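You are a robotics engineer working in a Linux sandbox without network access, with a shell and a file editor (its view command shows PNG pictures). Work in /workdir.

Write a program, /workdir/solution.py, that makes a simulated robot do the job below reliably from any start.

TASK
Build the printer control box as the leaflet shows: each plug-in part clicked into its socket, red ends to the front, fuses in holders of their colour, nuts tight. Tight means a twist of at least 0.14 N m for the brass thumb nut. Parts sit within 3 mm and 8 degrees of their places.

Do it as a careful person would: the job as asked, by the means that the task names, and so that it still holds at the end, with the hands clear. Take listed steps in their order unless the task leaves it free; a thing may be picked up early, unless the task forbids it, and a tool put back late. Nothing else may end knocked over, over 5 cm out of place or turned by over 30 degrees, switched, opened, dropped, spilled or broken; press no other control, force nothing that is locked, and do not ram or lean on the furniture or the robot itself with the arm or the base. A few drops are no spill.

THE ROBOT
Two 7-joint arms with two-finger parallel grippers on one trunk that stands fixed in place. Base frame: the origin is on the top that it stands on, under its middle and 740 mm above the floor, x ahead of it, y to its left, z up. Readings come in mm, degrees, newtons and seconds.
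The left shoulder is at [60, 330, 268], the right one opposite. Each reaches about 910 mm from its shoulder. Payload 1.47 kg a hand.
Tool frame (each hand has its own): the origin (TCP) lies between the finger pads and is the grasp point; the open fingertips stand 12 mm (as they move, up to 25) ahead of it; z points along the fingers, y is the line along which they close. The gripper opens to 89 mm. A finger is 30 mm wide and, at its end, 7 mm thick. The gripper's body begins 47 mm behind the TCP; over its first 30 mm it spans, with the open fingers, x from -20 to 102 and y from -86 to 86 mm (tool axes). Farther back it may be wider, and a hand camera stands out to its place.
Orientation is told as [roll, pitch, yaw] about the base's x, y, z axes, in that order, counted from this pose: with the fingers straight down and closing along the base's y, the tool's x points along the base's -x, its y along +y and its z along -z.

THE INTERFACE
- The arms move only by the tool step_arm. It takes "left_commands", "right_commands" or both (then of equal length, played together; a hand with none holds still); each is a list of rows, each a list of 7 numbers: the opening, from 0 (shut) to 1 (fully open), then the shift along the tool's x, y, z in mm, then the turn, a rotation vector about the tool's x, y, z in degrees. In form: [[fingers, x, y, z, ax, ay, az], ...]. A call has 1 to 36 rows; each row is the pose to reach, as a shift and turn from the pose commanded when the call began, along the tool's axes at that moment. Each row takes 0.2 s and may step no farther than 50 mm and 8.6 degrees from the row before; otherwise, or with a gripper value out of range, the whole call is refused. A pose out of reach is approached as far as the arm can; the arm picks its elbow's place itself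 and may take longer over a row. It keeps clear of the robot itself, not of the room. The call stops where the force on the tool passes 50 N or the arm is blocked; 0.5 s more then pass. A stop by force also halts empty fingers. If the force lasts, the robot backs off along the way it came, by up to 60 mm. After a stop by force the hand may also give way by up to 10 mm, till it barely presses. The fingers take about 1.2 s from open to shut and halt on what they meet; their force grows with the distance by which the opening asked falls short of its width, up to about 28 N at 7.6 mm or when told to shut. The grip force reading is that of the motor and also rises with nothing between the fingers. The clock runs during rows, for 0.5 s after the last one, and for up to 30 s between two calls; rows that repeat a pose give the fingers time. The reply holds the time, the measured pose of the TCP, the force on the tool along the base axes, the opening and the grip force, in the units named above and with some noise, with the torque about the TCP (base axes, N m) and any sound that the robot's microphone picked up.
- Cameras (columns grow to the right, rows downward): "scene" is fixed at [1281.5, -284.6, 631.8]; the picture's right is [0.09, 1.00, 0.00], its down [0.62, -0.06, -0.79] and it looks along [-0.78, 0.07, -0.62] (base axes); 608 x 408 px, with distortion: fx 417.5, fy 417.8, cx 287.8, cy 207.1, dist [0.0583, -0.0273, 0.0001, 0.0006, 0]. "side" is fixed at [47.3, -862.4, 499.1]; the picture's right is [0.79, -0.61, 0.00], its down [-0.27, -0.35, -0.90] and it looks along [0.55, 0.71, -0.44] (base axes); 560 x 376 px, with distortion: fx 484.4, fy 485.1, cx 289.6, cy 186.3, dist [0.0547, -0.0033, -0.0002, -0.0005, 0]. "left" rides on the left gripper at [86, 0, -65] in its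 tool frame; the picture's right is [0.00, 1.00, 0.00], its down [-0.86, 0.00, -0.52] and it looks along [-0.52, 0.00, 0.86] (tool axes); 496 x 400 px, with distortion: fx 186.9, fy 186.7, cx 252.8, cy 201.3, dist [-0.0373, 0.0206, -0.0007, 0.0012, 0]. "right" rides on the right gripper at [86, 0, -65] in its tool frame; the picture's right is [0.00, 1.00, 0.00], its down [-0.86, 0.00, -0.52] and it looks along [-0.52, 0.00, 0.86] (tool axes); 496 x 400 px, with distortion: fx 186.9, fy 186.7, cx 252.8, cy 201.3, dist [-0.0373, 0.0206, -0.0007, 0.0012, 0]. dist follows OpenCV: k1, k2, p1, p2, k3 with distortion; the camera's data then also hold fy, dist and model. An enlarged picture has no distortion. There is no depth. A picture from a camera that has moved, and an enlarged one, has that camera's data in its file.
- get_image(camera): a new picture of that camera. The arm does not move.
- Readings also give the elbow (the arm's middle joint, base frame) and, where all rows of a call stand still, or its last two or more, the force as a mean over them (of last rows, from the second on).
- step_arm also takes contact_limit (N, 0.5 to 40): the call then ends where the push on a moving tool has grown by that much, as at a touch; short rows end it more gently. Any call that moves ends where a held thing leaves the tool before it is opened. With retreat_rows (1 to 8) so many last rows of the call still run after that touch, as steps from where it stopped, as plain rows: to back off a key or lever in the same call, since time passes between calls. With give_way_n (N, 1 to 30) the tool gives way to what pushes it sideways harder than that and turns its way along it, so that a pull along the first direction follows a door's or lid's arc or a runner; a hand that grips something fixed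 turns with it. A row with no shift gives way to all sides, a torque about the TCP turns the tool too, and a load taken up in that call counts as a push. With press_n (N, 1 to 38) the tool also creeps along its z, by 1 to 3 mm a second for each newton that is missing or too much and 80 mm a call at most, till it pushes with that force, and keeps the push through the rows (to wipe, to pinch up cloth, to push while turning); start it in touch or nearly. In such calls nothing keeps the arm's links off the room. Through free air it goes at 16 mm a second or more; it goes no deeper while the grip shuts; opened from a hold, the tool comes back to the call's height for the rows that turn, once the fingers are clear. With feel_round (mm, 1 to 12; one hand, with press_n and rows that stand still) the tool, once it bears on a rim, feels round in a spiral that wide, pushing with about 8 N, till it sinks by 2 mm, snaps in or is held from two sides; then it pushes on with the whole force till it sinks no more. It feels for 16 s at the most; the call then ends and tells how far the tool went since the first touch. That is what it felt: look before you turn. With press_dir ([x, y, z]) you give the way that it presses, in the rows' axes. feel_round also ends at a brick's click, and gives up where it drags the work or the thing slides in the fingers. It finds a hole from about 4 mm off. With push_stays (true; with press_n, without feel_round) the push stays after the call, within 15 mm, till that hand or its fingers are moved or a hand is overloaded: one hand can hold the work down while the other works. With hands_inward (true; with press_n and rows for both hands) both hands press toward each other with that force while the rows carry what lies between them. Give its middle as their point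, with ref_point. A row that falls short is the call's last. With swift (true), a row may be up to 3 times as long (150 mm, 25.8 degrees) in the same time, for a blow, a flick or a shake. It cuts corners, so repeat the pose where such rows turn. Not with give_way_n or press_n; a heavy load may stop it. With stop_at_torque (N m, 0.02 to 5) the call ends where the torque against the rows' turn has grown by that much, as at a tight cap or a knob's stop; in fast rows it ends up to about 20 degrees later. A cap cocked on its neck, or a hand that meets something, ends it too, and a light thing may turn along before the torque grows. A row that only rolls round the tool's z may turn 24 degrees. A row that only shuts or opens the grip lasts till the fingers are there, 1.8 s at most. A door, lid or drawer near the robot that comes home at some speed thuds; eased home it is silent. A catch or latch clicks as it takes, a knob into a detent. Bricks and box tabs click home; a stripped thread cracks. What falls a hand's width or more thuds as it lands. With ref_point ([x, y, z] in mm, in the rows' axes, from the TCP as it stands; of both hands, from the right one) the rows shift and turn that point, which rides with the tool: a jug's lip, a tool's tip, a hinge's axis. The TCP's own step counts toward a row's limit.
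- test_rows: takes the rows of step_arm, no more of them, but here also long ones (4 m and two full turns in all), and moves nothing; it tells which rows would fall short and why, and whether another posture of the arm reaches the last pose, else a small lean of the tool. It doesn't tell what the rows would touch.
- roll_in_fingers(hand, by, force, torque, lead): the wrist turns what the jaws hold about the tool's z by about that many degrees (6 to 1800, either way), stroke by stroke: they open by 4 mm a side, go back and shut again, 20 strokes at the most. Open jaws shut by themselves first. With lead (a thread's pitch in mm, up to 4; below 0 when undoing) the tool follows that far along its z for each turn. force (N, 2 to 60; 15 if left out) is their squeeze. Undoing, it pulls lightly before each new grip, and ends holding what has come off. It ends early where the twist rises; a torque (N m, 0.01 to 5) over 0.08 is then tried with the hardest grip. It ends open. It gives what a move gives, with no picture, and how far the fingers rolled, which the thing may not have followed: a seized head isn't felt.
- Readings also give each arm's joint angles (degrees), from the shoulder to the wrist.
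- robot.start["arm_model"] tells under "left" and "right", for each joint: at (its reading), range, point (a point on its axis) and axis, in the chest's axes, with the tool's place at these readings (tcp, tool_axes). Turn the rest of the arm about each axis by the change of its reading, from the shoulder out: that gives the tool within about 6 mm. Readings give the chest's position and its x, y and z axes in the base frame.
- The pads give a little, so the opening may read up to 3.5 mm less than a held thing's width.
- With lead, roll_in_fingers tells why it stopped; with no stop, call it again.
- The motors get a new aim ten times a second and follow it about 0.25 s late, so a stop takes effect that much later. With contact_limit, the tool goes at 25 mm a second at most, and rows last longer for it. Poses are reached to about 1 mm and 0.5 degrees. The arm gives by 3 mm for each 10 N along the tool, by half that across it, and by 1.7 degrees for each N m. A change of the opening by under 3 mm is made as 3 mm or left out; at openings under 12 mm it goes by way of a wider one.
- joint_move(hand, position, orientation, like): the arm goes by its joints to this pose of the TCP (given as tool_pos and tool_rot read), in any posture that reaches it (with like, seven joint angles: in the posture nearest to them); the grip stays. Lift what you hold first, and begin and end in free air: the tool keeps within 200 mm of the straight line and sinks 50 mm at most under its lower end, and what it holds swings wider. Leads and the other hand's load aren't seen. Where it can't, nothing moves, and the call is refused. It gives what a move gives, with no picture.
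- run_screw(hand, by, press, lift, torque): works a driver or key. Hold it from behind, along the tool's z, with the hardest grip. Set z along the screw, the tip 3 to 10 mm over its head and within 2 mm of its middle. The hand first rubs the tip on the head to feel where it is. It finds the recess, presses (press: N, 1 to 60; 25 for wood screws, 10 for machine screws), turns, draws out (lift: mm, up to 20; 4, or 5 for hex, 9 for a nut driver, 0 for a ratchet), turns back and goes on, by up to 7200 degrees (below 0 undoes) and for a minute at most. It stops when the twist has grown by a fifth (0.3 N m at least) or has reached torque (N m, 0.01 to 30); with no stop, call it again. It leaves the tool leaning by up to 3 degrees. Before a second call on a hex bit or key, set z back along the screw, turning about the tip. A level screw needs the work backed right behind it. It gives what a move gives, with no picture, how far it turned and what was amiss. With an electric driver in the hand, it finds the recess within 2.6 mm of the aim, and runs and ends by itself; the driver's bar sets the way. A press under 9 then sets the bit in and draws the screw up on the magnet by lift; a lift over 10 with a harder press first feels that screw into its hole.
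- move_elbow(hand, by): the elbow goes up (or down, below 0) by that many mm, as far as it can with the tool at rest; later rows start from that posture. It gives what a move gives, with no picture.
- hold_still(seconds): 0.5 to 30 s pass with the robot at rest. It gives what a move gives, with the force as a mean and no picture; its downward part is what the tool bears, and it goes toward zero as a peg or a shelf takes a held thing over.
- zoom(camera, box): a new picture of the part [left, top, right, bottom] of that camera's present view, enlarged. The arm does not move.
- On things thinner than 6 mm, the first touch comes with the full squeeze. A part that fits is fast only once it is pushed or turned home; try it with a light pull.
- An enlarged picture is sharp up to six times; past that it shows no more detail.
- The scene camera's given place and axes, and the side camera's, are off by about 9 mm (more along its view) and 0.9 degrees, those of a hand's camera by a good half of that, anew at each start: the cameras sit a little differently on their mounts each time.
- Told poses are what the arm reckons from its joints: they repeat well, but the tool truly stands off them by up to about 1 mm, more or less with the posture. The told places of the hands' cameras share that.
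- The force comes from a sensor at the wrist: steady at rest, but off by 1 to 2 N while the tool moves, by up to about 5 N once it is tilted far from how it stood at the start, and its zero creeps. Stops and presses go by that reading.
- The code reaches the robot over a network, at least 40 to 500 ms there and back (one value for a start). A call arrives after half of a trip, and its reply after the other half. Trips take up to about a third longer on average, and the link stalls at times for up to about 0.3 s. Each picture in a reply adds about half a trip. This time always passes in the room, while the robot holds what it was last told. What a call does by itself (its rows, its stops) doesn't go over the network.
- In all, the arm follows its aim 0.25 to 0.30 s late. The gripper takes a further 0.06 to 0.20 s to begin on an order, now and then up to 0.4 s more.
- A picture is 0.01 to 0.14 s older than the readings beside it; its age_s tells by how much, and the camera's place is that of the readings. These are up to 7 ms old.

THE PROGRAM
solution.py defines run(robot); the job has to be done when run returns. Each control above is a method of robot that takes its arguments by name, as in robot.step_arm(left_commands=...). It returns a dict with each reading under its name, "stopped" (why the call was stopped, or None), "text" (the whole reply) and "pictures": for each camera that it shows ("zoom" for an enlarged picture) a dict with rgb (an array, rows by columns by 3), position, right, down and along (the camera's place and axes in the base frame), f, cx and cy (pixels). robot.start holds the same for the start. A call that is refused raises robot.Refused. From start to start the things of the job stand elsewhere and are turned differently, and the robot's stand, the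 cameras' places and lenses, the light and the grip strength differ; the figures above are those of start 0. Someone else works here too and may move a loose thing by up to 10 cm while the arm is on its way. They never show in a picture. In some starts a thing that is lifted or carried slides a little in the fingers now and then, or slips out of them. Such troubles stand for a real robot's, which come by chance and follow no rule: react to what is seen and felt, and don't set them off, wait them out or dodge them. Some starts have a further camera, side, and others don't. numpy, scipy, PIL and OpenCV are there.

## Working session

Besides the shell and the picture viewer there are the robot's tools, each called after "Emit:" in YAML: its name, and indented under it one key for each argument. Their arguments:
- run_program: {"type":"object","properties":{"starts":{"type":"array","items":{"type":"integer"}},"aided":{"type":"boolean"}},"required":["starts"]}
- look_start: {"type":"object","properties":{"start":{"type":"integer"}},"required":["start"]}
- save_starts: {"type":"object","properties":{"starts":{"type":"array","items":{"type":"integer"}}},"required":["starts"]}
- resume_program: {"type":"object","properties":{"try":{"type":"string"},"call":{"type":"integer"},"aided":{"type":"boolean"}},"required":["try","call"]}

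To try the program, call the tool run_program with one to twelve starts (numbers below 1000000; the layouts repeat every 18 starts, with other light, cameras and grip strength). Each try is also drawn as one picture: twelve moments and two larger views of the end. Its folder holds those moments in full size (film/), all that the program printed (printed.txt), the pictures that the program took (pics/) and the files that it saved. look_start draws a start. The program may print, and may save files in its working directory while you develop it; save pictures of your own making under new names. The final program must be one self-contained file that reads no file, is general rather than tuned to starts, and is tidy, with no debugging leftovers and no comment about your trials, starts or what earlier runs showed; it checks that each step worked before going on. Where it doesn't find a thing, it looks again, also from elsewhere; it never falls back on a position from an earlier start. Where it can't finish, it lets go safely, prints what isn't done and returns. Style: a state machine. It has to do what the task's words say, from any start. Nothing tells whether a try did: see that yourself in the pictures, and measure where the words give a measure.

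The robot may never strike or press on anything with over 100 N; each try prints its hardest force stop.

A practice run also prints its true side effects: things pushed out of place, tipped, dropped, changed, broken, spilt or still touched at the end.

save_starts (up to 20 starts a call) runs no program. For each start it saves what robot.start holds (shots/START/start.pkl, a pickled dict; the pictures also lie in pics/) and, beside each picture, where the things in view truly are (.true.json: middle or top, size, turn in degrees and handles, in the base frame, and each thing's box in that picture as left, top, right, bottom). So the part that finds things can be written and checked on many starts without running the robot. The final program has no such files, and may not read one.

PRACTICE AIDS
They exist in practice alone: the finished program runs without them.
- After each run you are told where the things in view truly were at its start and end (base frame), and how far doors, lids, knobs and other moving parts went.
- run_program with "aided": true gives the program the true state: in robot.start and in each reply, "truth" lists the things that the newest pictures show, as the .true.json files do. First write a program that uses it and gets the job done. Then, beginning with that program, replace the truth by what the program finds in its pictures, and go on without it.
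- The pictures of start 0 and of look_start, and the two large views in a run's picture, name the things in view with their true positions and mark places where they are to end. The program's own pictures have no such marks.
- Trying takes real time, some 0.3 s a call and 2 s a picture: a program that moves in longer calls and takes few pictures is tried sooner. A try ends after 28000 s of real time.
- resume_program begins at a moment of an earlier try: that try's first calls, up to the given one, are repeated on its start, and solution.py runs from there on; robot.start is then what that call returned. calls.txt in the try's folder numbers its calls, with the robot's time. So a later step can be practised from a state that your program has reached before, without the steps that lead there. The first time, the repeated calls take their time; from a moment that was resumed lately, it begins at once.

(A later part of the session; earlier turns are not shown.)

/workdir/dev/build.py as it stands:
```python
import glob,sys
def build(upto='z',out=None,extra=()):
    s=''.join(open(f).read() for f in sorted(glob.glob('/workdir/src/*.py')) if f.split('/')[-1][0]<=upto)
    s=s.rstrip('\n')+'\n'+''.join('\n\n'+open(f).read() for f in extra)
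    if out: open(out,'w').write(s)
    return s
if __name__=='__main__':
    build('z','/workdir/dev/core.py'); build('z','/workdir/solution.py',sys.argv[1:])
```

```bash
cd /workdir && cat src/a_base.py src/b_kin.py src/c_shapes.py
```

```text
import itertools
from dataclasses import dataclass, field

import cv2
import numpy as np
from scipy import ndimage
from scipy.spatial import ConvexHull
from scipy.spatial.transform import Rotation

# ----------------------------------------------------------------------------
# Poses: 4 x 4 matrices, millimetres and degrees
# ----------------------------------------------------------------------------
EX, EY, EZ = np.eye(3)
DOWN = np.diag([-1.0, 1.0, -1.0])  # the tool's axes at roll = pitch = yaw = 0


def turn(axis, degrees):
    return Rotation.from_rotvec(np.asarray(axis, float) * np.radians(degrees)).as_matrix()


def pose(position=(0, 0, 0), axes=None):
    result = np.eye(4)
    result[:3, 3] = position
    if axes is not None:
        result[:3, :3] = axes
    return result


def inverse(T):
    return pose(-T[:3, :3].T @ T[:3, 3], T[:3, :3].T)


def apply(T, points):
    return np.asarray(points, float) @ T[:3, :3].T + T[:3, 3]


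def shifted(T, offset):
    """T moved by an offset given in the base frame."""
    return pose(T[:3, 3] + offset, T[:3, :3])


def unit(v):
    return v / max(np.linalg.norm(v), 1e-9)


def turn_vector(axes):
    return Rotation.from_matrix(axes).as_rotvec(degrees=True)


def angle_between(A, B):
    cosine = (np.sum(A[:3, :3] * B[:3, :3]) - 1) / 2
    return np.degrees(np.arccos(np.clip(cosine, -1, 1)))


def distance(A, B):
    return np.linalg.norm(A[:3, 3] - B[:3, 3])


def heading(v):
    return np.degrees(np.arctan2(v[1], v[0]))


def tilt_of(T):
    return np.degrees(np.arccos(np.clip(T[2, 2], -1, 1)))


def swing(a, b):
    """The smallest turn that takes direction a to direction b."""
    a, b = unit(np.asarray(a, float)), unit(np.asarray(b, float))
    axis = np.cross(a, b)
    if np.linalg.norm(axis) < 1e-6:
        axis = np.cross(a, EX if abs(a[0]) < 0.9 else EY)
    return turn(unit(axis), np.degrees(np.arccos(np.clip(a @ b, -1, 1))))


def between(A, B, share):
    step = turn_vector(A[:3, :3].T @ B[:3, :3])
    return pose(A[:3, 3] + share * (B[:3, 3] - A[:3, 3]), A[:3, :3] @ turn(step, share))


def nudge(step):
    """The pose for a small step: three shifts, then a turn vector in radians."""
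    return pose(step[:3], Rotation.from_rotvec(step[3:6]).as_matrix())


class Setback(Exception):
    """A step did not work out; the state machine decides what follows."""


# ----------------------------------------------------------------------------
# Arm kinematics
# ----------------------------------------------------------------------------
class Kinematics:
    """Forward and inverse kinematics of one arm, for many postures at once."""

    def __init__(self, start, side):
        model = start["arm_model"][side]
        self.limits = np.array(model["range"], float)
        self.points, self.axes = np.zeros((7, 3)), np.zeros((7, 3))
        back = pose(start["chest position"], np.array(start["chest axes"]).T)
        for i, (point, axis, at) in enumerate(zip(model["point"], model["axis"], model["at"])):
            axis = unit(np.array(axis))
            self.points[i], self.axes[i] = apply(back, point), back[:3, :3] @ axis
            undo = turn(axis, -at)
            back = back @ pose(point - undo @ point, undo)
        self.tool_at_zero = back @ pose(model["tcp"], np.array(model["tool_axes"]).T)
        self.shoulder = self.points[0]
        self.cross = np.array([np.cross(np.eye(3), axis) for axis in self.axes])
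        self.cross2 = self.cross @ self.cross

    def chain(self, joints):
        """Joint points, joint axes and tool poses for rows of joint angles."""
        angles = np.radians(np.atleast_2d(joints))[:, :, None, None]
        turns = np.eye(3) + np.sin(angles) * self.cross + (1 - np.cos(angles)) * self.cross2
        count = len(turns)
        points, axes = np.empty((count, 7, 3)), np.empty((count, 7, 3))
        R, at = np.broadcast_to(np.eye(3), (count, 3, 3)), self.points[0]
        for i in range(7):
            at = at + R @ (self.points[i] - self.points[max(i - 1, 0)])
            points[:, i], axes[:, i] = at, R @ self.axes[i]
            R = R @ turns[:, i]
        tools = np.tile(np.eye(4), (count, 1, 1))
        tools[:, :3, :3] = R @ self.tool_at_zero[:3, :3]
        tools[:, :3, 3] = at + R @ (self.tool_at_zero[:3, 3] - self.points[6])
        return points, axes, tools

    def elbow_up(self, goals):
        """First guesses: the arm in an upright plane, its elbow on top."""
        goals = np.asarray(goals)
        flange = goals[:, :3, 3] - 247 * goals[:, :3, 2] - self.shoulder
        out = np.maximum(np.hypot(flange[:, 0], flange[:, 1]) - 70, 150)
        span = np.minimum(np.hypot(out, flange[:, 2]), 630)
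        bearing = np.arctan2(flange[:, 1], flange[:, 0])
        upper, fore = 297.7, 351.2
        joints = np.zeros((len(goals), 7))
        joints[:, 0] = np.degrees(bearing) * np.sign(self.axes[0][2])
        rise = np.arctan2(flange[:, 2], out) + np.arccos((upper**2 + span**2 - fore**2) / (2 * upper * span))
        joints[:, 1] = 79.8 - np.degrees(rise)
        joints[:, 3] = 202.9 - np.degrees(np.arccos((upper**2 + fore**2 - span**2) / (2 * upper * fore)))
        outward = goals[:, 0, 2] * np.cos(bearing) + goals[:, 1, 2] * np.sin(bearing)
        pitch = np.degrees(np.arctan2(outward, goals[:, 2, 2])) % 360
        joints[:, 5] = pitch - joints[:, 1] - joints[:, 3]
        tools = self.chain(joints)[2]
        roll = np.arctan2(np.sum(goals[:, :3, 0] * tools[:, :3, 1], 1), np.sum(goals[:, :3, 0] * tools[:, :3, 0], 1))
        joints[:, 6] = np.degrees(roll) * np.sign(self.axes[6] @ self.tool_at_zero[:3, 2])
        return joints

    def solve(self, goals, seeds=None, rounds=22, margin=6.0):
        """Joint angles for each goal, and whether they reach it."""
        goals = np.asarray(goals).reshape(-1, 4, 4)
        fresh = seeds is None
        joints = self.elbow_up(goals) if fresh else np.array(np.broadcast_to(seeds, (len(goals), 7)), float)
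        low, high = self.limits[:, 0] + margin, self.limits[:, 1] - margin
        for k in range(rounds + 1):
            points, axes, tools = self.chain(joints)
            slip = Rotation.from_matrix(goals[:, :3, :3] @ tools[:, :3, :3].transpose(0, 2, 1)).as_rotvec()
            error = np.hstack([(goals[:, :3, 3] - tools[:, :3, 3]) / 300, slip])
            size = np.linalg.norm(error, axis=1)
            if k == rounds or (size.max() < 2e-4 and not fresh):
                break
            J = np.concatenate([np.cross(axes, tools[:, None, :3, 3] - points) / 300, axes], 2)
            gram = J.transpose(0, 2, 1) @ J + (1e-4 + 0.03 * size)[:, None, None] * np.eye(6)
            step = np.degrees(J @ np.linalg.solve(gram, error[:, :, None]))[:, :, 0]
            joints += step * np.minimum(1, 25 / (np.abs(step).max(1, keepdims=True) + 1e-9))
            if fresh and k < rounds // 3:
                joints[:, 6] = (joints[:, 6] + 180) % 360 - 180
                joints[:, :6] = np.clip(joints[:, :6], low[:6], high[:6])
            else:
                joints = np.clip(joints, low, high)
        return joints, size < 2e-3


# ----------------------------------------------------------------------------
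# Shapes: unions of convex solids, with points on their edges and faces
# ----------------------------------------------------------------------------
@dataclass
class Solid:
    corners: np.ndarray
    stuff: str


def block(stuff, xs, ys, zs, bevel=0.0):
    """A box with optional bevelled edges; a single number is a size about zero."""
    spans = np.array([(-s / 2, s / 2) if np.isscalar(s) else s for s in (xs, ys, zs)], float)
    corners = np.array(list(itertools.product(*spans)))
    if bevel:
        inward = bevel * np.sign(spans.mean(1) - corners)
        corners = np.vstack([corners + inward * (1 - axis) for axis in np.eye(3)])
    return Solid(corners, stuff)


def prism(stuff, axis, span, outline):
    """A convex outline, given in the two other axes, drawn out along an axis."""
    span = (-span / 2, span / 2) if np.isscalar(span) else span
    return Solid(np.array([np.insert(np.array(p, float), axis, s) for s in span for p in outline]), stuff)


def rod(stuff, centre, radius, span, axis=2, sides=16):
    angles = np.arange(sides) * 2 * np.pi / sides
    radius *= 2 / (1 + np.cos(np.pi / sides))
    return prism(stuff, axis, span, np.array(centre) + radius * np.c_[np.cos(angles), np.sin(angles)])


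def collar(stuff, centre, inner, wall, zs, bevel, gap=0.0, front=None):
    """Four walls round an opening, bevelled at its mouth; a gap in the front wall is a keyway."""
    (x, y), (a, b), (z0, z1) = centre, np.array(inner) / 2, zs

    def profile(at, half, sign):
        steps = [(0, z0), (wall, z0), (wall, z1), (bevel, z1), (0, z1 - bevel * np.sign(z1 - z0))]
        return [(at + sign * (half + d), z) for d, z in steps]

    walls = [prism(stuff, 1, (y - b - wall, y + b + wall), profile(x, a, sign)) for sign in (-1, 1)]
    walls.append(prism(stuff, 0, (x - a, x + a), profile(y, b, 1)))
    spans = [(x - a, x - gap / 2), (x + gap / 2, x + a)] if gap else [(x - a, x + a)]
    return walls + [prism(front or stuff, 0, span, profile(y, b, -1)) for span in spans]


def face_planes(corners):
    planes = []
    for plane in ConvexHull(corners).equations:
        if not planes or np.max(np.array(planes)[:, :3] @ plane[:3]) < 0.99999:
            planes.append(plane)
    return np.array(planes)


class Shape:
    """What a thing looks like: its solids, and points along the edges that can show."""

    def __init__(self, solids, spacing=1.5):
        self.solids = solids
        self.faces = [face_planes(solid.corners) for solid in solids]
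        self.planes = np.vstack(self.faces).astype(np.float32)
        self.first_plane = np.cumsum([0] + [len(f) for f in self.faces[:-1]])
        corners = np.vstack([solid.corners for solid in solids])
        self.hull = corners[ConvexHull(corners).vertices]
        self.low, self.high = corners.min(0), corners.max(0)
        self.middle = (self.low + self.high) / 2
        self.radius = np.linalg.norm(self.hull - self.middle, axis=1).max()
        self._sample_edges(spacing)

    def inside(self, points):
        """For each point and each solid, whether the point lies in it."""
        depth = points.astype(np.float32) @ self.planes[:, :3].T + self.planes[:, 3]
        return np.maximum.reduceat(depth, self.first_plane, axis=1) < 0

    def _sample_edges(self, spacing):
        rows = []
        for index, (solid, planes) in enumerate(zip(self.solids, self.faces)):
            on = np.abs(solid.corners @ planes[:, :3].T + planes[:, 3]) < 1e-4
            for f, g in zip(*np.nonzero(np.triu(on.T.astype(int) @ on, 1) == 2)):
                a, b = solid.corners[on[:, f] & on[:, g]]
                length = np.linalg.norm(b - a)
                count = int(length / spacing + 0.7)
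                rows += [[*(a + (b - a) * (k + 0.5) / count), *((b - a) / length), *planes[f, :3], *planes[g, :3], index]
                         for k in range(count)]
        rows = np.array(rows)
        points, first, second = rows[:, :3], rows[:, 6:9], rows[:, 9:12]
        stuffs = np.array([solid.stuff for solid in self.solids])
        alike = stuffs[rows[:, 12].astype(int), None] == stuffs
        bend = np.sum(first * second, 1, keepdims=True)
        over = [self.inside(points + 0.06 * n - 0.12 * (m - bend * n)) for n, m in ((first, second), (second, first))]
        past = [self.inside(points - 0.02 * n + 0.12 * (m - bend * n)) for n, m in ((first, second), (second, first))]
        covered = self.inside(points + 0.06 * (first + second)).any(1)
        flush = ~covered & ((past[0] & alike).any(1) | (past[1] & alike).any(1))
        keep = ~flush & ~(over[0].any(1) & over[1].any(1))
        self.edge_points, self.edge_ways = points[keep], rows[keep, 3:6]
        self.edge_normals = np.stack([first[keep], second[keep]])
        self.edge_soft = bend[keep, 0] > 0.9
        self.edge_solid = rows[keep, 12].astype(int)

    def hides(self, points, eye, grow=-0.03):
        """Whether the shape lies between each point and the eye (all in the shape's frame)."""
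        start = points.astype(np.float32) @ self.planes[:, :3].T + (self.planes[:, 3] - np.float32(grow))
        end = self.planes[:, :3] @ eye.astype(np.float32) + (self.planes[:, 3] - np.float32(grow))
        with np.errstate(divide="ignore", invalid="ignore"):
            crossing = start / (start - end)
        entering = start >= end
        enter = np.maximum.reduceat(np.where(entering, crossing, 0), self.first_plane, axis=1)
        leave = np.minimum.reduceat(np.where(entering, 1, crossing), self.first_plane, axis=1)
        return (np.maximum(enter, 0) < np.minimum(leave, 1)).any(1)

    def seen_edges(self, eye):
        sight = eye - self.edge_points
        sight /= np.linalg.norm(sight, axis=1, keepdims=True)
        facing = np.sum(self.edge_normals * sight, 2) > 0
        chosen = np.nonzero(np.where(self.edge_soft, facing[0] != facing[1], facing.any(0)))[0]
        return chosen[~self.hides(self.edge_points[chosen], eye)]
```

```bash
cd /workdir && cat src/d_models.py src/e_vision.py
```

```text
# ----------------------------------------------------------------------------
# The kit: its parts, and their places as the leaflet shows them.
# Every part's frame has its origin under its foot, z up and -y to the front.
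# ----------------------------------------------------------------------------
SIGNS = (-1, 1)
PCB_TOP = 1.6
PLUG_HEIGHT = 7.0
PINS = [(62, -40), (-62, -40), (-62, 40), (62, 28)]
STUDS = [(-79, 36), (79, -36)]
DRIVER_SOCKETS = [(x, 27) for x in (-46, -23, 0, 23, 46)]
TERMINAL_SOCKETS = [(x, -33) for x in (-43, -19, 5)]
RELAY_SOCKET, WIFI_SOCKET = (44, -3), (-46, -3)
FUSE_SOCKETS = {"yellow": (48, -31), "red": (29, -31)}


def plug(stuff, width, depth, keyed=False):
    corners = [(sx * (width / 2 - inset), sy * (depth / 2 - inset), z)
               for sx in SIGNS for sy in SIGNS for inset, z in ((0.7, 0), (0, 0.7), (0, PLUG_HEIGHT + 0.4))]
    key = [block(stuff, 2.4, (-depth / 2 - 2, -depth / 2), (0.6, PLUG_HEIGHT))] if keyed else []
    return [Solid(np.array(corners), stuff)] + key


def driver_solids():
    fins = [block("blue", (x - 0.6, x + 0.6), 12.9, (11.8, 21.8)) for x in np.linspace(-5.85, 5.85, 5)]
    return plug("black", 13, 18, True) + fins + [
        block("white", 15.2, (-7, 10.2), (7, 8.6)), block("red", 15.2, (-11, -7), (7, 9.2)), block("blue", 12.9, 12.9, (8.6, 11.8))]


def terminal_solids():
    screws = [rod("metal", (x, 0), 2.3, (20, 21.2)) for x in (-3.8, 3.8)]
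    mouths = [block("black", (x - 2.2, x + 2.2), (-6.1, -5), (9.5, 14.5)) for x in (-3.8, 3.8)]
    return plug("green", 13, 9, True) + [block("green", 15, 12, (7, 21), 0.8)] + screws + mouths


def relay_solids():
    return plug("black", 16, 12) + [block("blue", 19, 15, (7, 22), 0.8)]


def wifi_solids():
    tracks = [block("brass", (x - 0.5, x + 0.5), 12, (8, 8.65)) for x in (-10.5, -8.5, -6.5)]
    return plug("black", 18, 11, True) + tracks + [
        block("purple", 24.8, 16, (7, 8.6)), block("metal", (-4.4, 11.4), 13.2, (8, 17.5), 0.5)]


def fuse_solids(colour):
    return plug("black", 3.6, 15.4) + [block(colour, 5.4, 19, (6.8, 20), 0.8)]


def grommet_solids():
    outline = [(1.85, 22), (6, 22), (6, 0), (3.2, 0), (1.85, 1.4)]
    flanges = [prism("black", 1, 23.6, [(sign * x, z) for x, z in outline]) for sign in SIGNS]
    return flanges + [block("black", 3.7, 15.4, (4.5, 22))]


def fan_solids():
    outline = [(sx * x, sy * y) for sx in SIGNS for sy in SIGNS for x, y in ((20, 18), (18, 20))]
    marks = [rod("metal", (16 * sx, 16 * sy), 1.4, (19, 20.05)) for sx in SIGNS for sy in SIGNS]
    return marks + [prism("black", 2, (0, 20), outline), rod("white", (0, 0), 7.7, (19, 20.2), sides=24),
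                    rod("black", (0, 0), 18.4, (19, 20.1), sides=32)]


def guard_solids():
    bars = [prism("yellow", 2, (7.4, 8.95), [(sign * x, y) for x, y in ((-21, -19.9), (-19.9, -21), (21, 19.9), (19.9, 21))])
            for sign in SIGNS]
    return collar("yellow", (0, 0), (40.6, 40.6), 3.2, (9, 0), 0.8) + bars


def nut_solids():
    return [rod("brass", (0, 0), 10, (0, 10), sides=24), rod("black", (0, 0), 2.4, (-0.05, 10.05))]


def lid_solids():
    skirts = [block("grey", 173, sorted((52 * sign, 55 * sign)), (0, 30)) for sign in SIGNS]
    holes = [rod("hole", stud, 3.5, (32, 33.05)) for stud in STUDS] + [rod("hole", (0, 0), 17, (32, 33.05), sides=24)]
    return [block("grey", 180, 110, (30, 33))] + skirts + holes + collar("grey", (0, 0), (40.8, 40.8), 3, (33, 43), 1.2)


def mainboard_solids():
    zs = (PCB_TOP, PCB_TOP + 6)
    solids = [block("green", 136, 92, (0, PCB_TOP)), block("metal", 36, (-9, 3), (PCB_TOP, 5))]
    solids += [block("metal", (x - 1, x + 1), (-9, 3), (5, 21.6)) for x in np.linspace(-17, 17, 9)]
    solids += collar("blue", RELAY_SOCKET, (16.6, 12.6), 2.1, zs, 0.8) + collar("purple", WIFI_SOCKET, (18.6, 11.6), 2.1, zs, 0.8, 4)
    for at in DRIVER_SOCKETS:
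        solids += collar("black", at, (13.6, 18.6), 2.1, zs, 0.8, 4, "red")
    for at in TERMINAL_SOCKETS:
        solids += collar("green", at, (13.6, 9.6), 2.1, zs, 0.8, 4)
    for colour, at in FUSE_SOCKETS.items():
        solids += collar(colour, at, (4.2, 16), 2.1, (PCB_TOP, PCB_TOP + 6.5), 0.8)
    for at in PINS:
        solids += [rod("brass", at, 4, (1, PCB_TOP + 0.04)), rod("hole", at, 2.35, (1, PCB_TOP + 0.08))]
    return solids


def box_walls():
    walls = []
    for sign in SIGNS:
        xs, notch = sorted((87 * sign, 90 * sign)), 12 * sign
        walls += [block("orange", 174, sorted((52 * sign, 55 * sign)), (0, 16)), block("orange", xs, (notch - 8, notch + 8), (0, 28))]
        walls += [prism("orange", 0, xs, [(55 * u, 0), (55 * u, 46), (notch + 10 * u, 46), (notch + 8 * u, 44), (notch + 8 * u, 0)])
                  for u in SIGNS]
        walls += [block("black", 195.2, sorted((55 * sign, 62.6 * sign)), (0, 3.9)),
                  block("black", sorted((90 * sign, 97.6 * sign)), 110, (0, 3.9))]
    for stud in STUDS:
        walls += [rod("orange", stud, 7, (4, 46)), rod("metal", stud, 2.5, (46, 61))]
    return walls + [block("orange", 174, 104, (0, 4))]


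def box_bosses():
    return ([rod("orange", at, 4.5, (4, 10)) for at in PINS + [(20, 0), (-20, 0), (62, 41)]]
            + [rod("orange", at, 1.9, (10, 16)) for at in PINS])


# ----------------------------------------------------------------------------
# Pictures, and fitting a shape's edges to them
# ----------------------------------------------------------------------------
class View:
    """An undistorted picture with its camera's pose."""

    def __init__(self, picture, correction=None):
        self.rgb = np.ascontiguousarray(picture["rgb"], dtype=np.uint8)
        axes = np.array([picture["right"], picture["down"], picture["along"]]).T
        self.told = pose(picture["position"], Rotation.from_matrix(axes).as_matrix())
        self.camera = self.told if correction is None else self.told @ correction
        self.f, self.centre = float(picture["f"]), np.array([picture["cx"], picture["cy"]], float)
        self.size = np.array(self.rgb.shape[1::-1])
        self.screens = []  # (shape, pose) of things that may stand in front of what is looked at
        self._tones = None

    @property
    def eye(self):
        return self.camera[:3, 3]

    @property
    def tones(self):
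        """The picture, smoothed, with the contrast of dark parts raised."""
        if self._tones is None:
            self._tones = cv2.GaussianBlur(48.4 * (self.rgb.astype(np.float32) / 16 + 0.3) ** 0.6, (0, 0), 0.7)
        return self._tones

    def project(self, points):
        local = (np.asarray(points) - self.eye) @ self.camera[:3, :3]
        return self.centre + self.f * local[..., :2] / np.maximum(local[..., 2:], 1.0)

    def rays(self, pixels):
        flat = (np.asarray(pixels, float) - self.centre) / self.f
        return flat @ self.camera[:3, :2].T + self.camera[:3, 2]

    def on_level(self, pixels, z):
        rays = self.rays(pixels)
        return self.eye + rays * ((z - self.eye[2]) / rays[..., 2:])

    def shows(self, pixels, border=0):
        return np.all((pixels >= border) & (pixels <= self.size - 1 - border), axis=-1)

    def screened(self, points, grow=0.6):
        hidden = np.zeros(len(points), bool)
        for shape, T in self.screens:
            back = inverse(T)
            hidden |= shape.hides(apply(back, points), apply(back, self.eye), grow)
        return hidden


def sample(image, pixels):
    pixels = pixels.astype(np.float32)
    return cv2.remap(image, pixels[..., 0], pixels[..., 1], cv2.INTER_LINEAR, borderMode=cv2.BORDER_REPLICATE)


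def visible_edges(shape, T, view):
    chosen = shape.seen_edges(apply(inverse(T), view.eye))
    chosen = chosen[view.shows(view.project(apply(T, shape.edge_points[chosen])), 3)]
    return chosen[~view.screened(apply(T, shape.edge_points[chosen]))]


@dataclass
class Match:
    """For each edge point: how far off the picture's edge lies, and how that changes with the point."""

    points: np.ndarray
    gaps: np.ndarray
    slopes: np.ndarray
    strengths: np.ndarray


def match_edges(shape, T, view, chosen, reach):
    points = apply(T, shape.edge_points[chosen])
    if not len(points):
        return Match(points, np.zeros(0), np.zeros((0, 3)), np.zeros(0))
    pixels = view.project(points)
    along = view.project(points + 0.1 * shape.edge_ways[chosen] @ T[:3, :3].T) - pixels
    along /= np.linalg.norm(along, axis=1, keepdims=True) + 1e-9
    across = along[:, ::-1] * (1, -1)
    steps = np.arange(-int(2 * reach + 3), int(2 * reach + 3) + 1)
    line = pixels[:, None] + steps[None, :, None] * across[:, None]
    before, on, after = (sample(view.tones, line + k * along[:, None]) for k in (-1.5, 0, 1.5))
    profile = (before + on + after) / 3
    rise = np.linalg.norm(profile[:, 2:] - profile[:, :-2], axis=2) / 2
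    sideways = np.linalg.norm(after - before, axis=2)[:, 2:-2] / 3
    left, mid, right = rise[:, :-2], rise[:, 1:-1], rise[:, 2:]
    clean = np.maximum(mid - 1.5 * sideways - 0.5, 0) * ((mid >= left) & (mid > right))
    worth = clean / (clean + 4.0)
    best = np.argmax(np.sqrt(clean) * worth * np.exp(-0.5 * (steps[2:-2] / reach) ** 2), axis=1)
    pick = np.arange(len(points)), best
    gaps = steps[2:-2][best] + np.clip(0.5 * (right[pick] - left[pick]) / (2 * mid[pick] - left[pick] - right[pick] + 1e-6), -0.5, 0.5)
    local = (points - view.eye) @ view.camera[:3, :3]
    slopes = np.c_[across, -np.sum(across * local[:, :2], 1) / local[:, 2]] * (view.f / local[:, 2:])
    return Match(points, gaps, slopes @ view.camera[:3, :3].T, worth[pick])


def pose_rows(match, T):
    """How each gap closes with a nudge of T in its own frame."""
    return np.hstack([match.slopes @ T[:3, :3], np.cross(match.points - T[:3, 3], match.slopes) @ T[:3, :3]])


def robust_step(rows, gaps, strengths, reach, stiffness, pull=0.0):
    """Least squares that sets outliers aside; stiffness and pull are a prior on the step."""
    step = np.zeros(rows.shape[1])
    for width in (2.5 * reach, 1.5 * reach, max(reach, 1.2)):
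        weights = strengths * np.maximum(1 - ((gaps - rows @ step) / width) ** 2, 0) ** 2
        step = np.linalg.solve((rows.T * weights) @ rows + np.diag(stiffness), (rows.T * weights) @ gaps + stiffness * pull)
    return step


def edge_score(matches):
    """The share of the edges that the pictures bear out."""
    gaps, strengths = (np.concatenate([getattr(m, name) for m in matches]) for name in ("gaps", "strengths"))
    return float(np.sum(strengths * np.exp(-0.5 * gaps**2)) / (len(gaps) + 5))


FREE = np.array([0.3, 0.3, 0.3, 30.0, 30.0, 30.0])


def fit_edges(shape, T, views, reaches=(5, 3, 2, 1.3, 1.3), stiffness=FREE, anchor=None):
    """The pose near T at which the shape's edges lie on those of the pictures, and its score."""
    seen_at = None
    for reach in reaches:
        if seen_at is None or angle_between(seen_at, T) > 1.5 or distance(seen_at, T) > 1.0:
            seen_at, chosen = T, [visible_edges(shape, T, view) for view in views]
        matches = [match_edges(shape, T, view, c, reach) for view, c in zip(views, chosen)]
        pull = 0.0
        if anchor is not None:
            back = inverse(T) @ anchor
            pull = np.r_[back[:3, 3], np.radians(turn_vector(back[:3, :3]))]
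        T = T @ nudge(robust_step(np.vstack([pose_rows(m, T) for m in matches]), np.concatenate([m.gaps for m in matches]),
                                  np.concatenate([m.strengths for m in matches]), reach, stiffness, pull))
    return T, edge_score(matches)
```

```bash
cd /workdir && cat src/g_boxes.py src/j_arm.py; cat dev/meas.py; cat dev/mont.py
```

```text
# ----------------------------------------------------------------------------
# Clearance between sets of oriented boxes
# ----------------------------------------------------------------------------
@dataclass
class Boxes:
    centres: np.ndarray
    axes: np.ndarray
    halves: np.ndarray

    @staticmethod
    def around(solids):
        low, high = (np.array([f(solid.corners, axis=0) for solid in solids]) for f in (np.min, np.max))
        return Boxes((low + high) / 2, np.tile(np.eye(3), (len(low), 1, 1)), (high - low) / 2)

    @staticmethod
    def join(sets):
        return Boxes(*(np.concatenate([getattr(s, name) for s in sets]) for name in ("centres", "axes", "halves")))

    def at(self, T):
        return Boxes(apply(T, self.centres), T[:3, :3] @ self.axes, self.halves)

    def grown(self, by):
        return Boxes(self.centres, self.axes, self.halves + by)

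    def distances(self, points):
        """From each point to each box."""
        local = np.einsum("pbi,bij->pbj", points[:, None] - self.centres, self.axes)
        return np.linalg.norm(np.maximum(np.abs(local) - self.halves, 0), axis=2)

    def clearance(self, others, shifts=np.zeros((1, 3)), enough=25.0):
        """The gap to the other boxes, for each shift of these; below zero they overlap."""
        sweep = np.linalg.norm(self.halves, axis=1) + np.linalg.norm(shifts, axis=1).max() + enough
        i, j = np.nonzero(others.distances(self.centres) < sweep[:, None])
        A, B = self.axes[i].transpose(0, 2, 1), others.axes[j].transpose(0, 2, 1)
        skew = np.cross(A[:, :, None], B[:, None]).reshape(-1, 9, 3)
        length = np.linalg.norm(skew, axis=2, keepdims=True)
        lines = np.concatenate([A, B, np.where(length > 1e-3, skew / np.maximum(length, 1e-3), A[:, :1])], 1)
        spans = (np.abs(lines @ self.axes[i]) @ self.halves[i, :, None] + np.abs(lines @ others.axes[j]) @ others.halves[j, :, None])
        apart = lines @ (self.centres[i] - others.centres[j])[:, :, None]
        near = (np.abs(apart) - spans).max((1, 2), initial=-np.inf) < np.linalg.norm(shifts, axis=1).max() + enough
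        return (np.abs(apart[near] + lines[near] @ shifts.T) - spans[near]).max(1).min(0, initial=enough)


# ----------------------------------------------------------------------------
# The hand's and the arm's bulk
# ----------------------------------------------------------------------------
FULL_OPENING = 89.0
PAD_HALF_WIDTH = 15.0
CAMERA_MOUNT = pose([86, 0, -65], np.array([[0, 1, 0], [-0.856, 0, -0.517], [-0.517, 0, 0.856]]).T)


def fingertip(opening):
    """How far the fingertips stand ahead of the TCP; they swing on 55 mm links."""
    return np.sqrt(55**2 - ((opening - 18) / 2) ** 2) - 29.8


def hand_boxes(opening, shut_to=None):
    """The hand in its own frame, with the room that the fingers sweep while they shut."""
    shut_to = opening if shut_to is None else shut_to
    tip, inner, outer = max(fingertip(opening), fingertip(shut_to)), shut_to / 2, opening / 2
    solids = [block("", 46, 110, (-77, -44)), block("", 82, 136, (-150, -74)), block("", (20, 108), 66, (-130, -45)),
              block("", 96, 96, (-295, -150))]
    for sign in SIGNS:
        for width, thick, zs in ((2 * PAD_HALF_WIDTH, 7.2, (tip - 3, tip)), (32, 8.2, (tip - 17, tip - 3)), (32, 10.5, (tip - 42, tip - 17)),
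                                 (20, 18, (tip - 42, tip - 17)), (34, 35, (tip - 62, tip - 42)), (34, 43, (-95, tip - 58))):
            solids.append(block("", width, sorted((sign * inner, sign * (outer + thick))), zs))
    return Boxes.around(solids)


def link_boxes(points):
    """The elbow, the forearm and the wrist, from the arm's joint points."""
    sets = []
    for a, b, radius in ((points[2], points[3], 70), (points[3], points[4], 52), (points[4], points[4] + (points[6] - points[4]) / 3, 50)):
        bar = Boxes.around([block("", 2 * radius, 2 * radius, (-radius, np.linalg.norm(b - a) + radius))])
        sets.append(bar.at(pose(a, swing(EZ, b - a))))
    return Boxes.join(sets)


# ----------------------------------------------------------------------------
# Moving one arm
# ----------------------------------------------------------------------------
class Arm:
    """One arm with its hand and camera; poses are those of the TCP in the base frame."""

    def __init__(self, robot, side):
        self.robot, self.side = robot, side
        self.kinematics = Kinematics(robot.start, side)
        self.readings = dict(robot.start)
        self.aim = self.tool
        self.opening = FULL_OPENING
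        self.correction = np.eye(4)  # from the camera's told pose to its true one
        self.load = None  # boxes of what the hand holds, in the tool's frame
        self.stopped = None
        self.clicked = False

    def reading(self, name):
        return np.array(self.readings[f"{self.side}_{name}"], float)

    @property
    def tool(self):
        return pose(self.reading("tool_pos"), Rotation.from_euler("xyz", self.reading("tool_rot"), degrees=True).as_matrix() @ DOWN)

    @property
    def joints(self):
        return self.reading("joint angles")

    @property
    def width(self):
        return float(self.reading("grip_width"))

    @property
    def force(self):
        return self.reading("contact_force")

    def call(self, control, **arguments):
        try:
            reply = getattr(self.robot, control)(**arguments)
        except self.robot.Refused as refusal:
            raise Setback(f"{control} was refused: {refusal}") from refusal
        self.readings.update(reply)
        self.stopped = reply.get("stopped")
        self.clicked |= "click" in reply["text"]
        return reply

    def play(self, poses, **options):
        """Runs the poses as rows; whether they ran to their end."""
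        for first in range(0, len(poses), 36):
            batch, back = poses[first:first + 36], inverse(self.aim)
            steps = [back @ T for T in batch]
            rows = [[float(v) for v in (self.opening / FULL_OPENING, *s[:3, 3], *turn_vector(s[:3, :3]))] for s in steps]
            self.call("step_arm", **{f"{self.side}_commands": rows}, **options)
            astray = distance(self.tool, batch[-1]) > 12 or angle_between(self.tool, batch[-1]) > 4
            self.aim = self.tool if self.stopped or astray or "press_n" in options else batch[-1]
            if self.stopped or astray:
                return False
        return True

    def line(self, *goals, stride=40.0, rest=0, **options):
        """Goes straight through the goals; whether it got there."""
        poses = [self.aim]
        for goal in goals:
            start = poses[-1]
            count = int(max(distance(start, goal) / stride, angle_between(start, goal) / 8.0)) + 1
            poses += [between(start, goal, (k + 1) / count) for k in range(count)]
        return self.play(poses[1:] + poses[-1:] * rest, **options)

    def set_opening(self, opening):
        opening = float(np.clip(opening, 0, FULL_OPENING))
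        if abs(opening - self.opening) > 0.5:
            self.opening = opening
            self.play([self.aim])

    def swing_to(self, goal, joints):
        rotation = Rotation.from_matrix(goal[:3, :3] @ DOWN).as_euler("xyz", degrees=True)
        self.call("joint_move", hand=self.side, position=goal[:3, 3].tolist(), orientation=rotation.tolist(), like=joints.tolist())
        arrived = not self.stopped and distance(self.tool, goal) < 4
        self.aim = goal if arrived else self.tool
        if not arrived:
            raise Setback(f"the arm did not get there: {self.stopped}")

    def fold_away(self):
        """Raises the forearm, which leaves the upper arm where it stands."""
        postures = self.joints + np.arange(0, 100, 5.0)[:, None] * np.array([0, 0, 0, -1, 0, 1, 0])
        postures = np.clip(postures, self.kinematics.limits[:, 0] + 8, self.kinematics.limits[:, 1] - [8, 8, 8, 8, 8, 50, 8])
        postures[:, :3] = self.joints[:3]
        points, _, tools = self.kinematics.chain(postures)
        best = np.argmax(np.minimum(points[:, 4, 2] - points[:, 3, 2], 300))
        self.swing_to(tools[best], postures[best])

    def bulk(self):
        hand = hand_boxes(self.width)
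        return hand if self.load is None else Boxes.join([hand, self.load])

    def sweep_is_clear(self, start, end, obstacles):
        count = int(np.abs(end - start) @ [1, 1, 0.7, 0.7, 0.4, 0.4, 0.2] / 3) + 2
        points, _, tools = self.kinematics.chain(np.linspace(start, end, count))
        bulk = self.bulk()
        chord = np.linspace(tools[0, :3, 3], tools[-1, :3, 3], 20)
        if np.linalg.norm(tools[:, None, :3, 3] - chord, axis=2).min(1).max() > 170 or tools[:, 2, 3].min() < chord[:, 2].min() - 40:
            return False
        return all(bulk.at(tools[k]).clearance(obstacles, enough=9.0)[0] > 8 for k in range(count)) and all(
            link_boxes(points[k]).clearance(obstacles, enough=1.0)[0] > -25 for k in range(0, count, 3))

    def travel(self, goal, obstacles, joints=None):
        """Rises as far as needed, swings over into the elbow-up posture and comes down on the goal."""
        if joints is None:
            (joints,), (reached,) = self.kinematics.solve(goal)
            if not reached:
                raise Setback("the pose is out of reach")
        here = self.aim
        for level in min(here[2, 3], goal[2, 3]) + np.array([0, 25, 50, 80, 120, 170, 230]):
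            ends = [shifted(T, EZ * max(level - T[2, 3], 0)) for T in (here, goal)]
            postures, reached = self.kinematics.solve(ends, np.array([self.joints, joints]), margin=1.0)
            if reached.all() and self.sweep_is_clear(*postures, obstacles):
                break
        else:
            raise Setback("there is no clear way")
        if distance(ends[0], here) > 1 and not self.line(ends[0]):
            raise Setback(f"the arm could not rise: {self.stopped}")
        self.swing_to(ends[1], postures[1])
        if distance(ends[1], goal) > 1 and not self.line(goal):
            raise Setback(f"the arm could not come down: {self.stopped}")

    def look(self, points, border=4.0):
        """An enlarged picture of the hand's camera that takes in the points."""
        lens = self.robot.start["pictures"][self.side]
        size = np.array(lens["rgb"].shape[1::-1])
        local = apply(inverse(self.tool @ CAMERA_MOUNT @ self.correction), points)
        depth = np.maximum(local[:, 2:], 20)
        flat = np.clip(local[:, :2] / depth, -1.4, 1.4)
        squared = np.minimum(np.sum(flat**2, 1, keepdims=True), 2.0)
        k1, k2 = lens.get("dist", (0, 0))[:2]
        pixels = (lens["cx"], lens["cy"]) + lens["f"] * flat * (1 + k1 * squared + k2 * squared**2)
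        low, high = (pixels - lens["f"] * border / depth).min(0), (pixels + lens["f"] * border / depth).max(0)
        half = size / 2 * np.clip(np.max((high - low) / size), 1 / 6, 1)
        middle = np.clip((low + high) / 2, half, size - half)
        box = [int(round(v)) for v in (*(middle - half), *(middle + half))]
        return View(self.call("zoom", camera=self.side, box=box)["pictures"]["zoom"], self.correction)


import sys,pickle; sys.path.insert(0,'/workdir/dev')
import build; build.build('z','/workdir/dev/core.py')
from core import *
from mont import mont
np.set_printoptions(precision=2,suppress=True,linewidth=170)
def overlay(shape,T,v,scale=2,crop=False,gamma=1.0,col=(255,0,255),im=None):
    if im is None: im=cv2.resize((255*(v.rgb/255.)**gamma).astype('uint8'),None,fx=scale,fy=scale,interpolation=cv2.INTER_CUBIC)
    c=visible_edges(shape,T,v); P=(v.project(apply(T,shape.edge_points[c]))+.5)*scale-.5
    for p in P: cv2.circle(im,(int(p[0]*16),int(p[1]*16)),14,col,-1,cv2.LINE_AA,4)
    if crop:
        m=(v.project(apply(T,shape.middle))*scale).astype(int); r=int(crop)
        im=np.pad(im,((r,r),(r,r),(0,0)))[max(0,m[1]):m[1]+2*r,max(0,m[0]):m[0]+2*r]
    return im
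def fit_model(make,params,groups,free=None,reaches=(6,4,3,2,2,1.5,1.3,1.3),spacing=1.0,C=None,fitC=False,view_sigma=0.4,prior=0.5):
    """groups: list of [T, views]; each view gets its own small shift."""
    params=dict(params); free=list(params) if free is None else free
    C=np.eye(4) if C is None else C
    views=[v for g in groups for v in g[1]]
    for v in views:
        if not hasattr(v,'off'): v.off=np.zeros(6)
    nP=len(free); nG=len(groups); nV=len(views)
    def setcam(v): v.camera=v.told@getattr(v,'C',C)@nudge(v.off)
    for reach in reaches:
        S=Shape(make(**params),spacing)
        # barycentric
        ij=[]
        for p,w,si in zip(S.edge_points,S.edge_ways,S.edge_solid):
            c=S.solids[si].corners-p; t=c@w; on=np.nonzero(np.linalg.norm(c-t[:,None]*w,axis=1)<1e-3)[0]
            i,j=on[np.argmin(t[on])],on[np.argmax(t[on])]; ij.append((si,i,j,-t[i]/(t[j]-t[i])))
        off=np.cumsum([0]+[len(s.corners) for s in S.solids]); ij=np.array(ij); I=(off[ij[:,0].astype(int)]+ij[:,1]).astype(int); J=(off[ij[:,0].astype(int)]+ij[:,2]).astype(int); t=ij[:,3:]
        D=[]
        for k in free:
            c=np.vstack([s.corners for s in make(**{**params,k:params[k]+.01})]); D.append((c[I]*(1-t)+c[J]*t-S.edge_points)/.01)
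        D=np.array(D).reshape(nP,len(S.edge_points),3)
        R=[];G=[];W=[];ms=[];vi=0
        for gi,g in enumerate(groups):
            T=g[0]
            for v in g[1]:
                setcam(v); c=visible_edges(S,T,v); m=match_edges(S,T,v,c,reach); ms.append(m)
                r=np.zeros((len(c),nP+6*nG+6+6*nV))
                r[:,:nP]=np.einsum('knj,nj->nk',D[:,c],m.slopes@T[:3,:3]); r[:,nP+6*gi:nP+6*gi+6]=pose_rows(m,T)
                cr=-pose_rows(m,v.camera); r[:,nP+6*nG:nP+6*nG+6]=cr; o=nP+6*nG+6+6*vi; r[:,o:o+6]=cr; vi+=1
                R.append(r);G.append(m.gaps);W.append(m.strengths)
        vs=np.r_[[1/view_sigma**2]*3,[1/(view_sigma/400)**2]*3]*3
        st=np.r_[[prior]*nP,np.concatenate([FREE if len(g)<3 else g[2] for g in groups]),(FREE*.01 if fitC else FREE*1e12),np.tile(vs,nV)]
        pull=np.r_[np.zeros(nP+6*nG+6),np.concatenate([-v.off for v in views])]
        s=robust_step(np.vstack(R),np.concatenate(G),np.concatenate(W),reach,st,pull)
        for k,d in zip(free,s): params[k]+=d
        for gi,g in enumerate(groups): g[0]=g[0]@nudge(s[nP+6*gi:nP+6*gi+6])
        C=C@nudge(s[nP+6*nG:nP+6*nG+6])
        for vi,v in enumerate(views): v.off=v.off+s[nP+6*nG+6+6*vi:][:6]; setcam(v)
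    print('score',[round(edge_score([m]),2) for m in ms])
    print(', '.join(f'{k}={params[k]:.2f}' for k in free))
    return params,C,Shape(make(**params),spacing)
import sys
from PIL import Image
def mont(files,out,cols=2,scale=1.0):
    ims=[Image.open(f).convert('RGB') if isinstance(f,str) else Image.fromarray(f) for f in files]
    if scale!=1: ims=[i.resize((int(i.width*scale),int(i.height*scale)),Image.LANCZOS) for i in ims]
    w=max(i.width for i in ims);h=max(i.height for i in ims)
    rows=(len(ims)+cols-1)//cols
    W=Image.new('RGB',(w*min(cols,len(ims)),h*rows))
    for k,i in enumerate(ims): W.paste(i,((k%cols)*w,(k//cols)*h))
    W.save(out)
if __name__=='__main__':
    mont(sys.argv[4:],sys.argv[1],int(sys.argv[2]),float(sys.argv[3]))
```

View /workdir/start0/pics/000_scene.png

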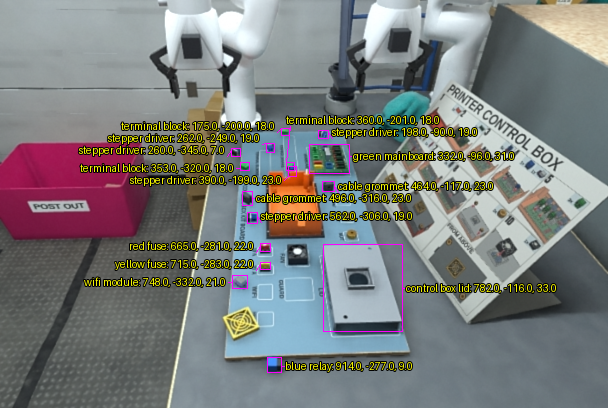

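```bash
cd /workdir && ls shots shots/0 shots/0/pics runs runs/* | head -120; cat dev/xlib.py; python3 -c "
import pickle
s=pickle.load(open('shots/0/start.pkl','rb'))
print(s.keys()); print({k:list(v.keys()) for k,v in s['pictures'].items()}); print(s['text'][:1500])"; cat shots/0/pics/*scene.true.json | head -60
```

```text
runs:
002_start1
003_start0
004_start0
005_start0
007_start0
007_start18
007_start36

runs/002_start1:
calls.txt
film
film.png
pics
printed.txt
solution.py

runs/003_start0:
calls.txt
film
film.png
log1.pkl
pics
printed.txt
solution.py

runs/004_start0:
calls.txt
film
film.png
log1.pkl
pics
printed.txt
solution.py

runs/005_start0:
calls.txt
film
film.png
log1.pkl
pics
printed.txt
solution.py

runs/007_start0:
calls.txt
film
film.png
pics
printed.txt
solution.py

runs/007_start18:
calls.txt
film
film.png
log1.pkl
pics
printed.txt
solution.py

runs/007_start36:
calls.txt
film
film.png
log1.pkl
pics
printed.txt
solution.py

shots:
0
1
10
1000
11
12
13
14
15
16
17
18
19
2
20
3
36
38
4
5
54321
6
7
8
9

shots/0:
pics
start.pkl

shots/0/pics:
000_left.json
000_left.png
000_left.true.json
000_right.json
000_right.png
000_right.true.json
000_scene.json
000_scene.png
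000_scene.true.json
000_side.json
000_side.png
000_side.true.json
import numpy as np, pickle, time, cv2
from scipy.spatial.transform import Rotation as Rot
R0=np.diag([-1.,1,-1])
def rpy2R(a): return Rot.from_euler('xyz',a,degrees=True).as_matrix()@R0
def R2rpy(R): return Rot.from_matrix(R@R0.T).as_euler('xyz',degrees=True)
class X:
    def __init__(s,robot):
        s.r=robot; s.last=dict(robot.start); s.g={'left':1.,'right':1.}; s.log=[]
    def pose(s,h): return np.array(s.last[h+'_tool_pos']),rpy2R(s.last[h+'_tool_rot'])
    def call(s,name,**k):
        t=time.time(); r=getattr(s.r,name)(**k); dt=time.time()-t
        s.last.update(r); s.dt=dt; return r
    def move(s,h,p,R,g=None,v=45,w=8,**k):
        if g is not None: s.g[h]=g
        p0,Ra=s.pose(h); d=Ra.T@(np.array(p)-p0); rv=Rot.from_matrix(Ra.T@R).as_rotvec(degrees=True)
        n=int(max(1,np.ceil(np.linalg.norm(d)/v),np.ceil(np.linalg.norm(rv)/w)))
        rows=[[s.g[h],*map(float,d*i/n),*map(float,rv*i/n)] for i in range(1,n+1)]
        return s.call('step_arm',**{h+'_commands':rows},**k)
    def cam(s,h):
        p,R=s.pose(h)
        return p+R@np.array([86,0,-65.]),R@np.array([[0,1,0],[-.856,0,-.517],[-.517,0,.856]]).T
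    def zoom(s,h,pt,half,tag=''):
        c,C=s.cam(h); q=C.T@(np.array(pt)-c); P=s.r.start['pictures'][h]
        u=P['cx']+P['f']*q[0]/q[2]; v=P['cy']+P['f']*q[1]/q[2]; w=max(41.4,P['f']*half/q[2])
        box=[max(0,u-w),max(0,v-w*.8),min(496,u+w),min(400,v+w*.8)]
        r=s.call('zoom',camera=h,box=[int(round(b)) for b in box])
        d=dict(r['pictures']['zoom']); d['tool']=s.pose(h); d['tag']=tag; d['hand']=h; d['truth']=r.get('truth'); d['q']=s.last[h+'_joint angles']; d['w']=s.last[h+'_grip_width']
        s.log.append(d); return d
    def view(s,h,pt,dist,yaw,lean,half,tag=''):
        "camera looks at pt; lean = optical axis from vertical, toward heading yaw"
        R=rpy2R([0,31.1-lean,yaw]); al=R@np.array([-.517,0,.856])
        p=np.array(pt)-al*dist-R@np.array([86,0,-65.])
        r=s.move(h,p,R); 
        if r["stopped"] or np.linalg.norm(s.pose(h)[0]-p)>3: print(tag,yaw,lean,r["stopped"],np.round(s.pose(h)[0]-p,1))
        return s.zoom(h,pt,half,tag)
    def save(s,n): pickle.dump(s.log,open(n,'wb'))
dict_keys(['stopped', 'text', 'time_s', 'left_tool_pos', 'left_tool_rot', 'left_contact_force', 'left_torque', 'left_grip_width', 'left_grasp_force', 'left_joint angles', 'left_elbow', 'right_tool_pos', 'right_tool_rot', 'right_contact_force', 'right_torque', 'right_grip_width', 'right_grasp_force', 'right_joint angles', 'right_elbow', 'chest position', 'chest axes', 'pictures', 'arm_model'])
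{'scene': ['position', 'right', 'down', 'along', 'f', 'cx', 'cy', 'fy', 'dist', 'model', 'age_s', 'rgb'], 'right': ['position', 'right', 'down', 'along', 'f', 'cx', 'cy', 'fy', 'dist', 'model', 'age_s', 'rgb'], 'left': ['position', 'right', 'down', 'along', 'f', 'cx', 'cy', 'fy', 'dist', 'model', 'age_s', 'rgb'], 'side': ['position', 'right', 'down', 'along', 'f', 'cx', 'cy', 'fy', 'dist', 'model', 'age_s', 'rgb']}
time_s: 0.0
left_tool_pos: [462.6, -19.8, 277.8]
left_tool_rot: [0.0, 0.0, 0.0]
left_contact_force: [-0.2, -0.1, 0.1]
left_torque: [0.01, -0.02, 0.0]
left_grip_width: 88.8
left_grasp_force: 0.0
left_joint angles: [33.6, 11.0, 8.2, 95.4, -1.6, 73.8, -137.9]
left_elbow: [145.2, 265.0, 545.9]
right_tool_pos: [456.4, -394.8, 272.9]
right_tool_rot: [0.0, -0.1, 0.0]
right_contact_force: [-0.1, 0.1, 0.1]
right_torque: [-0.01, -0.02, 0.0]
right_grip_width: 88.8
right_grasp_force: 0.1
right_joint angles: [-61.2, -21.7, 45.2, 124.2, 16.0, 72.0, 156.9]
right_elbow: [57.0, -246.8, 554.0]
chest position: [-0.2, 0.0, 268.1]
chest axes: [[1.0, 0.0, 0.0], [0.0, 1.0, 0.0], [0.0, 0.0, 1.0]]
{"time_s": 0.0, "things": [{"name": "green mainboard", "centre": [332.0, -96.0, 31.0], "size": [136.0, 92.0, 22.0], "yaw": -2.0, "tilt": 0, "foot_top_z": [20.0, 42.0], "box": [309, 144, 349, 173]}, {"name": "cable grommet", "centre": [464.0, -117.0, 23.0], "size": [12.0, 24.0, 22.0], "yaw": 2.0, "tilt": 0, "foot_top_z": [12.0, 34.0], "box": [322, 181, 334, 191]}, {"name": "cable grommet", "centre": [496.0, -316.0, 23.0], "size": [12.0, 24.0, 22.0], "yaw": 134.0, "tilt": 0, "foot_top_z": [12.0, 34.0], "box": [242, 191, 252, 205]}, {"name": "control box lid", "centre": [782.0, -116.0, 33.0], "size": [180.0, 110.0, 43.0], "yaw": -2.0, "tilt": 0, "foot_top_z": [12.0, 55.0], "box": [323, 244, 402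, 331]}, {"name": "stepper driver", "centre": [198.0, -90.0, 19.0], "size": [15.0, 22.0, 22.0], "yaw": 69.0, "tilt": 95, "foot_top_z": [11.0, 28.0], "box": [318, 130, 328, 138]}, {"name": "stepper driver", "centre": [262.0, -249.0, 19.0], "size": [15.0, 22.0, 22.0], "yaw": 11.0, "tilt": 95, "foot_top_z": [11.0, 28.0], "box": [266, 143, 274, 152]}, {"name": "stepper driver", "centre": [260.0, -345.0, 7.0], "size": [15.0, 22.0, 22.0], "yaw": 137.0, "tilt": 95, "foot_top_z": [-1.0, 16.0], "box": [231, 148, 240, 156]}, {"name": "stepper driver", "centre": [562.0, -306.0, 19.0], "size": [15.0, 22.0, 22.0], "yaw": 90.0, "tilt": 95, "foot_top_z": [11.0, 28.0], "box": [247, 212, 257, 223]}, {"name": "stepper driver", "centre": [390.0, -199.0, 23.0], "size": [15.0, 22.0, 22.0], "yaw": -2.0, "tilt": 0, "foot_top_z": [12.0, 34.0], "box": [288, 166, 296, 176]}, {"name": "terminal block", "centre": [175.0, -200.0, 18.0], "size": [15.0, 12.0, 21.0], "yaw": -14.0, "tilt": 92, "foot_top_z": [11.0, 25.0], "box": [281, 128, 289, 135]}, {"name": "terminal block", "centre": [353.0, -320.0, 18.0], "size": [15.0, 12.0, 21.0], "yaw": -44.0, "tilt": 92, "foot_top_z": [11.0, 25.0], "box": [240, 162, 249, 170]}, {"name": "terminal block", "centre": [360.0, -201.0, 18.0], "size": [15.0, 12.0, 21.0], "yaw": 61.0, "tilt": 92, "foot_top_z": [11.0, 25.0], "box": [286, 162, 294, 170]}, {"name": "red fuse", "centre": [665.0, -281.0, 22.0], "size": [5.0, 19.0, 20.0], "yaw": -2.0, "tilt": 0, "foot_top_z": [12.0, 32.0], "box": [260, 243, 270, 251]}, {"name": "yellow fuse", "centre": [715.0, -283.0, 22.0], "size": [5.0, 19.0, 20.0], "yaw": -2.0, "tilt": 0, "foot_top_z": [12.0, 32.0], "box": [260, 262, 270, 269]}, {"name": "wifi module", "centre": [748.0, -332.0, 21.0], "size": [25.0, 16.0, 18.0], "yaw": 45.0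, "tilt": 0, "foot_top_z": [12.0, 29.0], "box": [232, 275, 247, 288]}, {"name": "blue relay", "centre": [914.0, -277.0, 9.0], "size": [19.0, 15.0, 22.0], "yaw": -97.0, "tilt": 90, "foot_top_z": [0.0, 19.0], "box": [267, 357, 281, 372]}]}
```

```bash
cd /workdir && python3 dev/mont.py /tmp/m.png 3 1.0 shots/{1,2,3,4,5,6,7,8,9}/pics/000_scene.png && python3 dev/mont.py /tmp/m2.png 3 1.0 shots/{10,11,12,13,14,15,16,17,1000}/pics/000_scene.png
```

```text
(no output)
```

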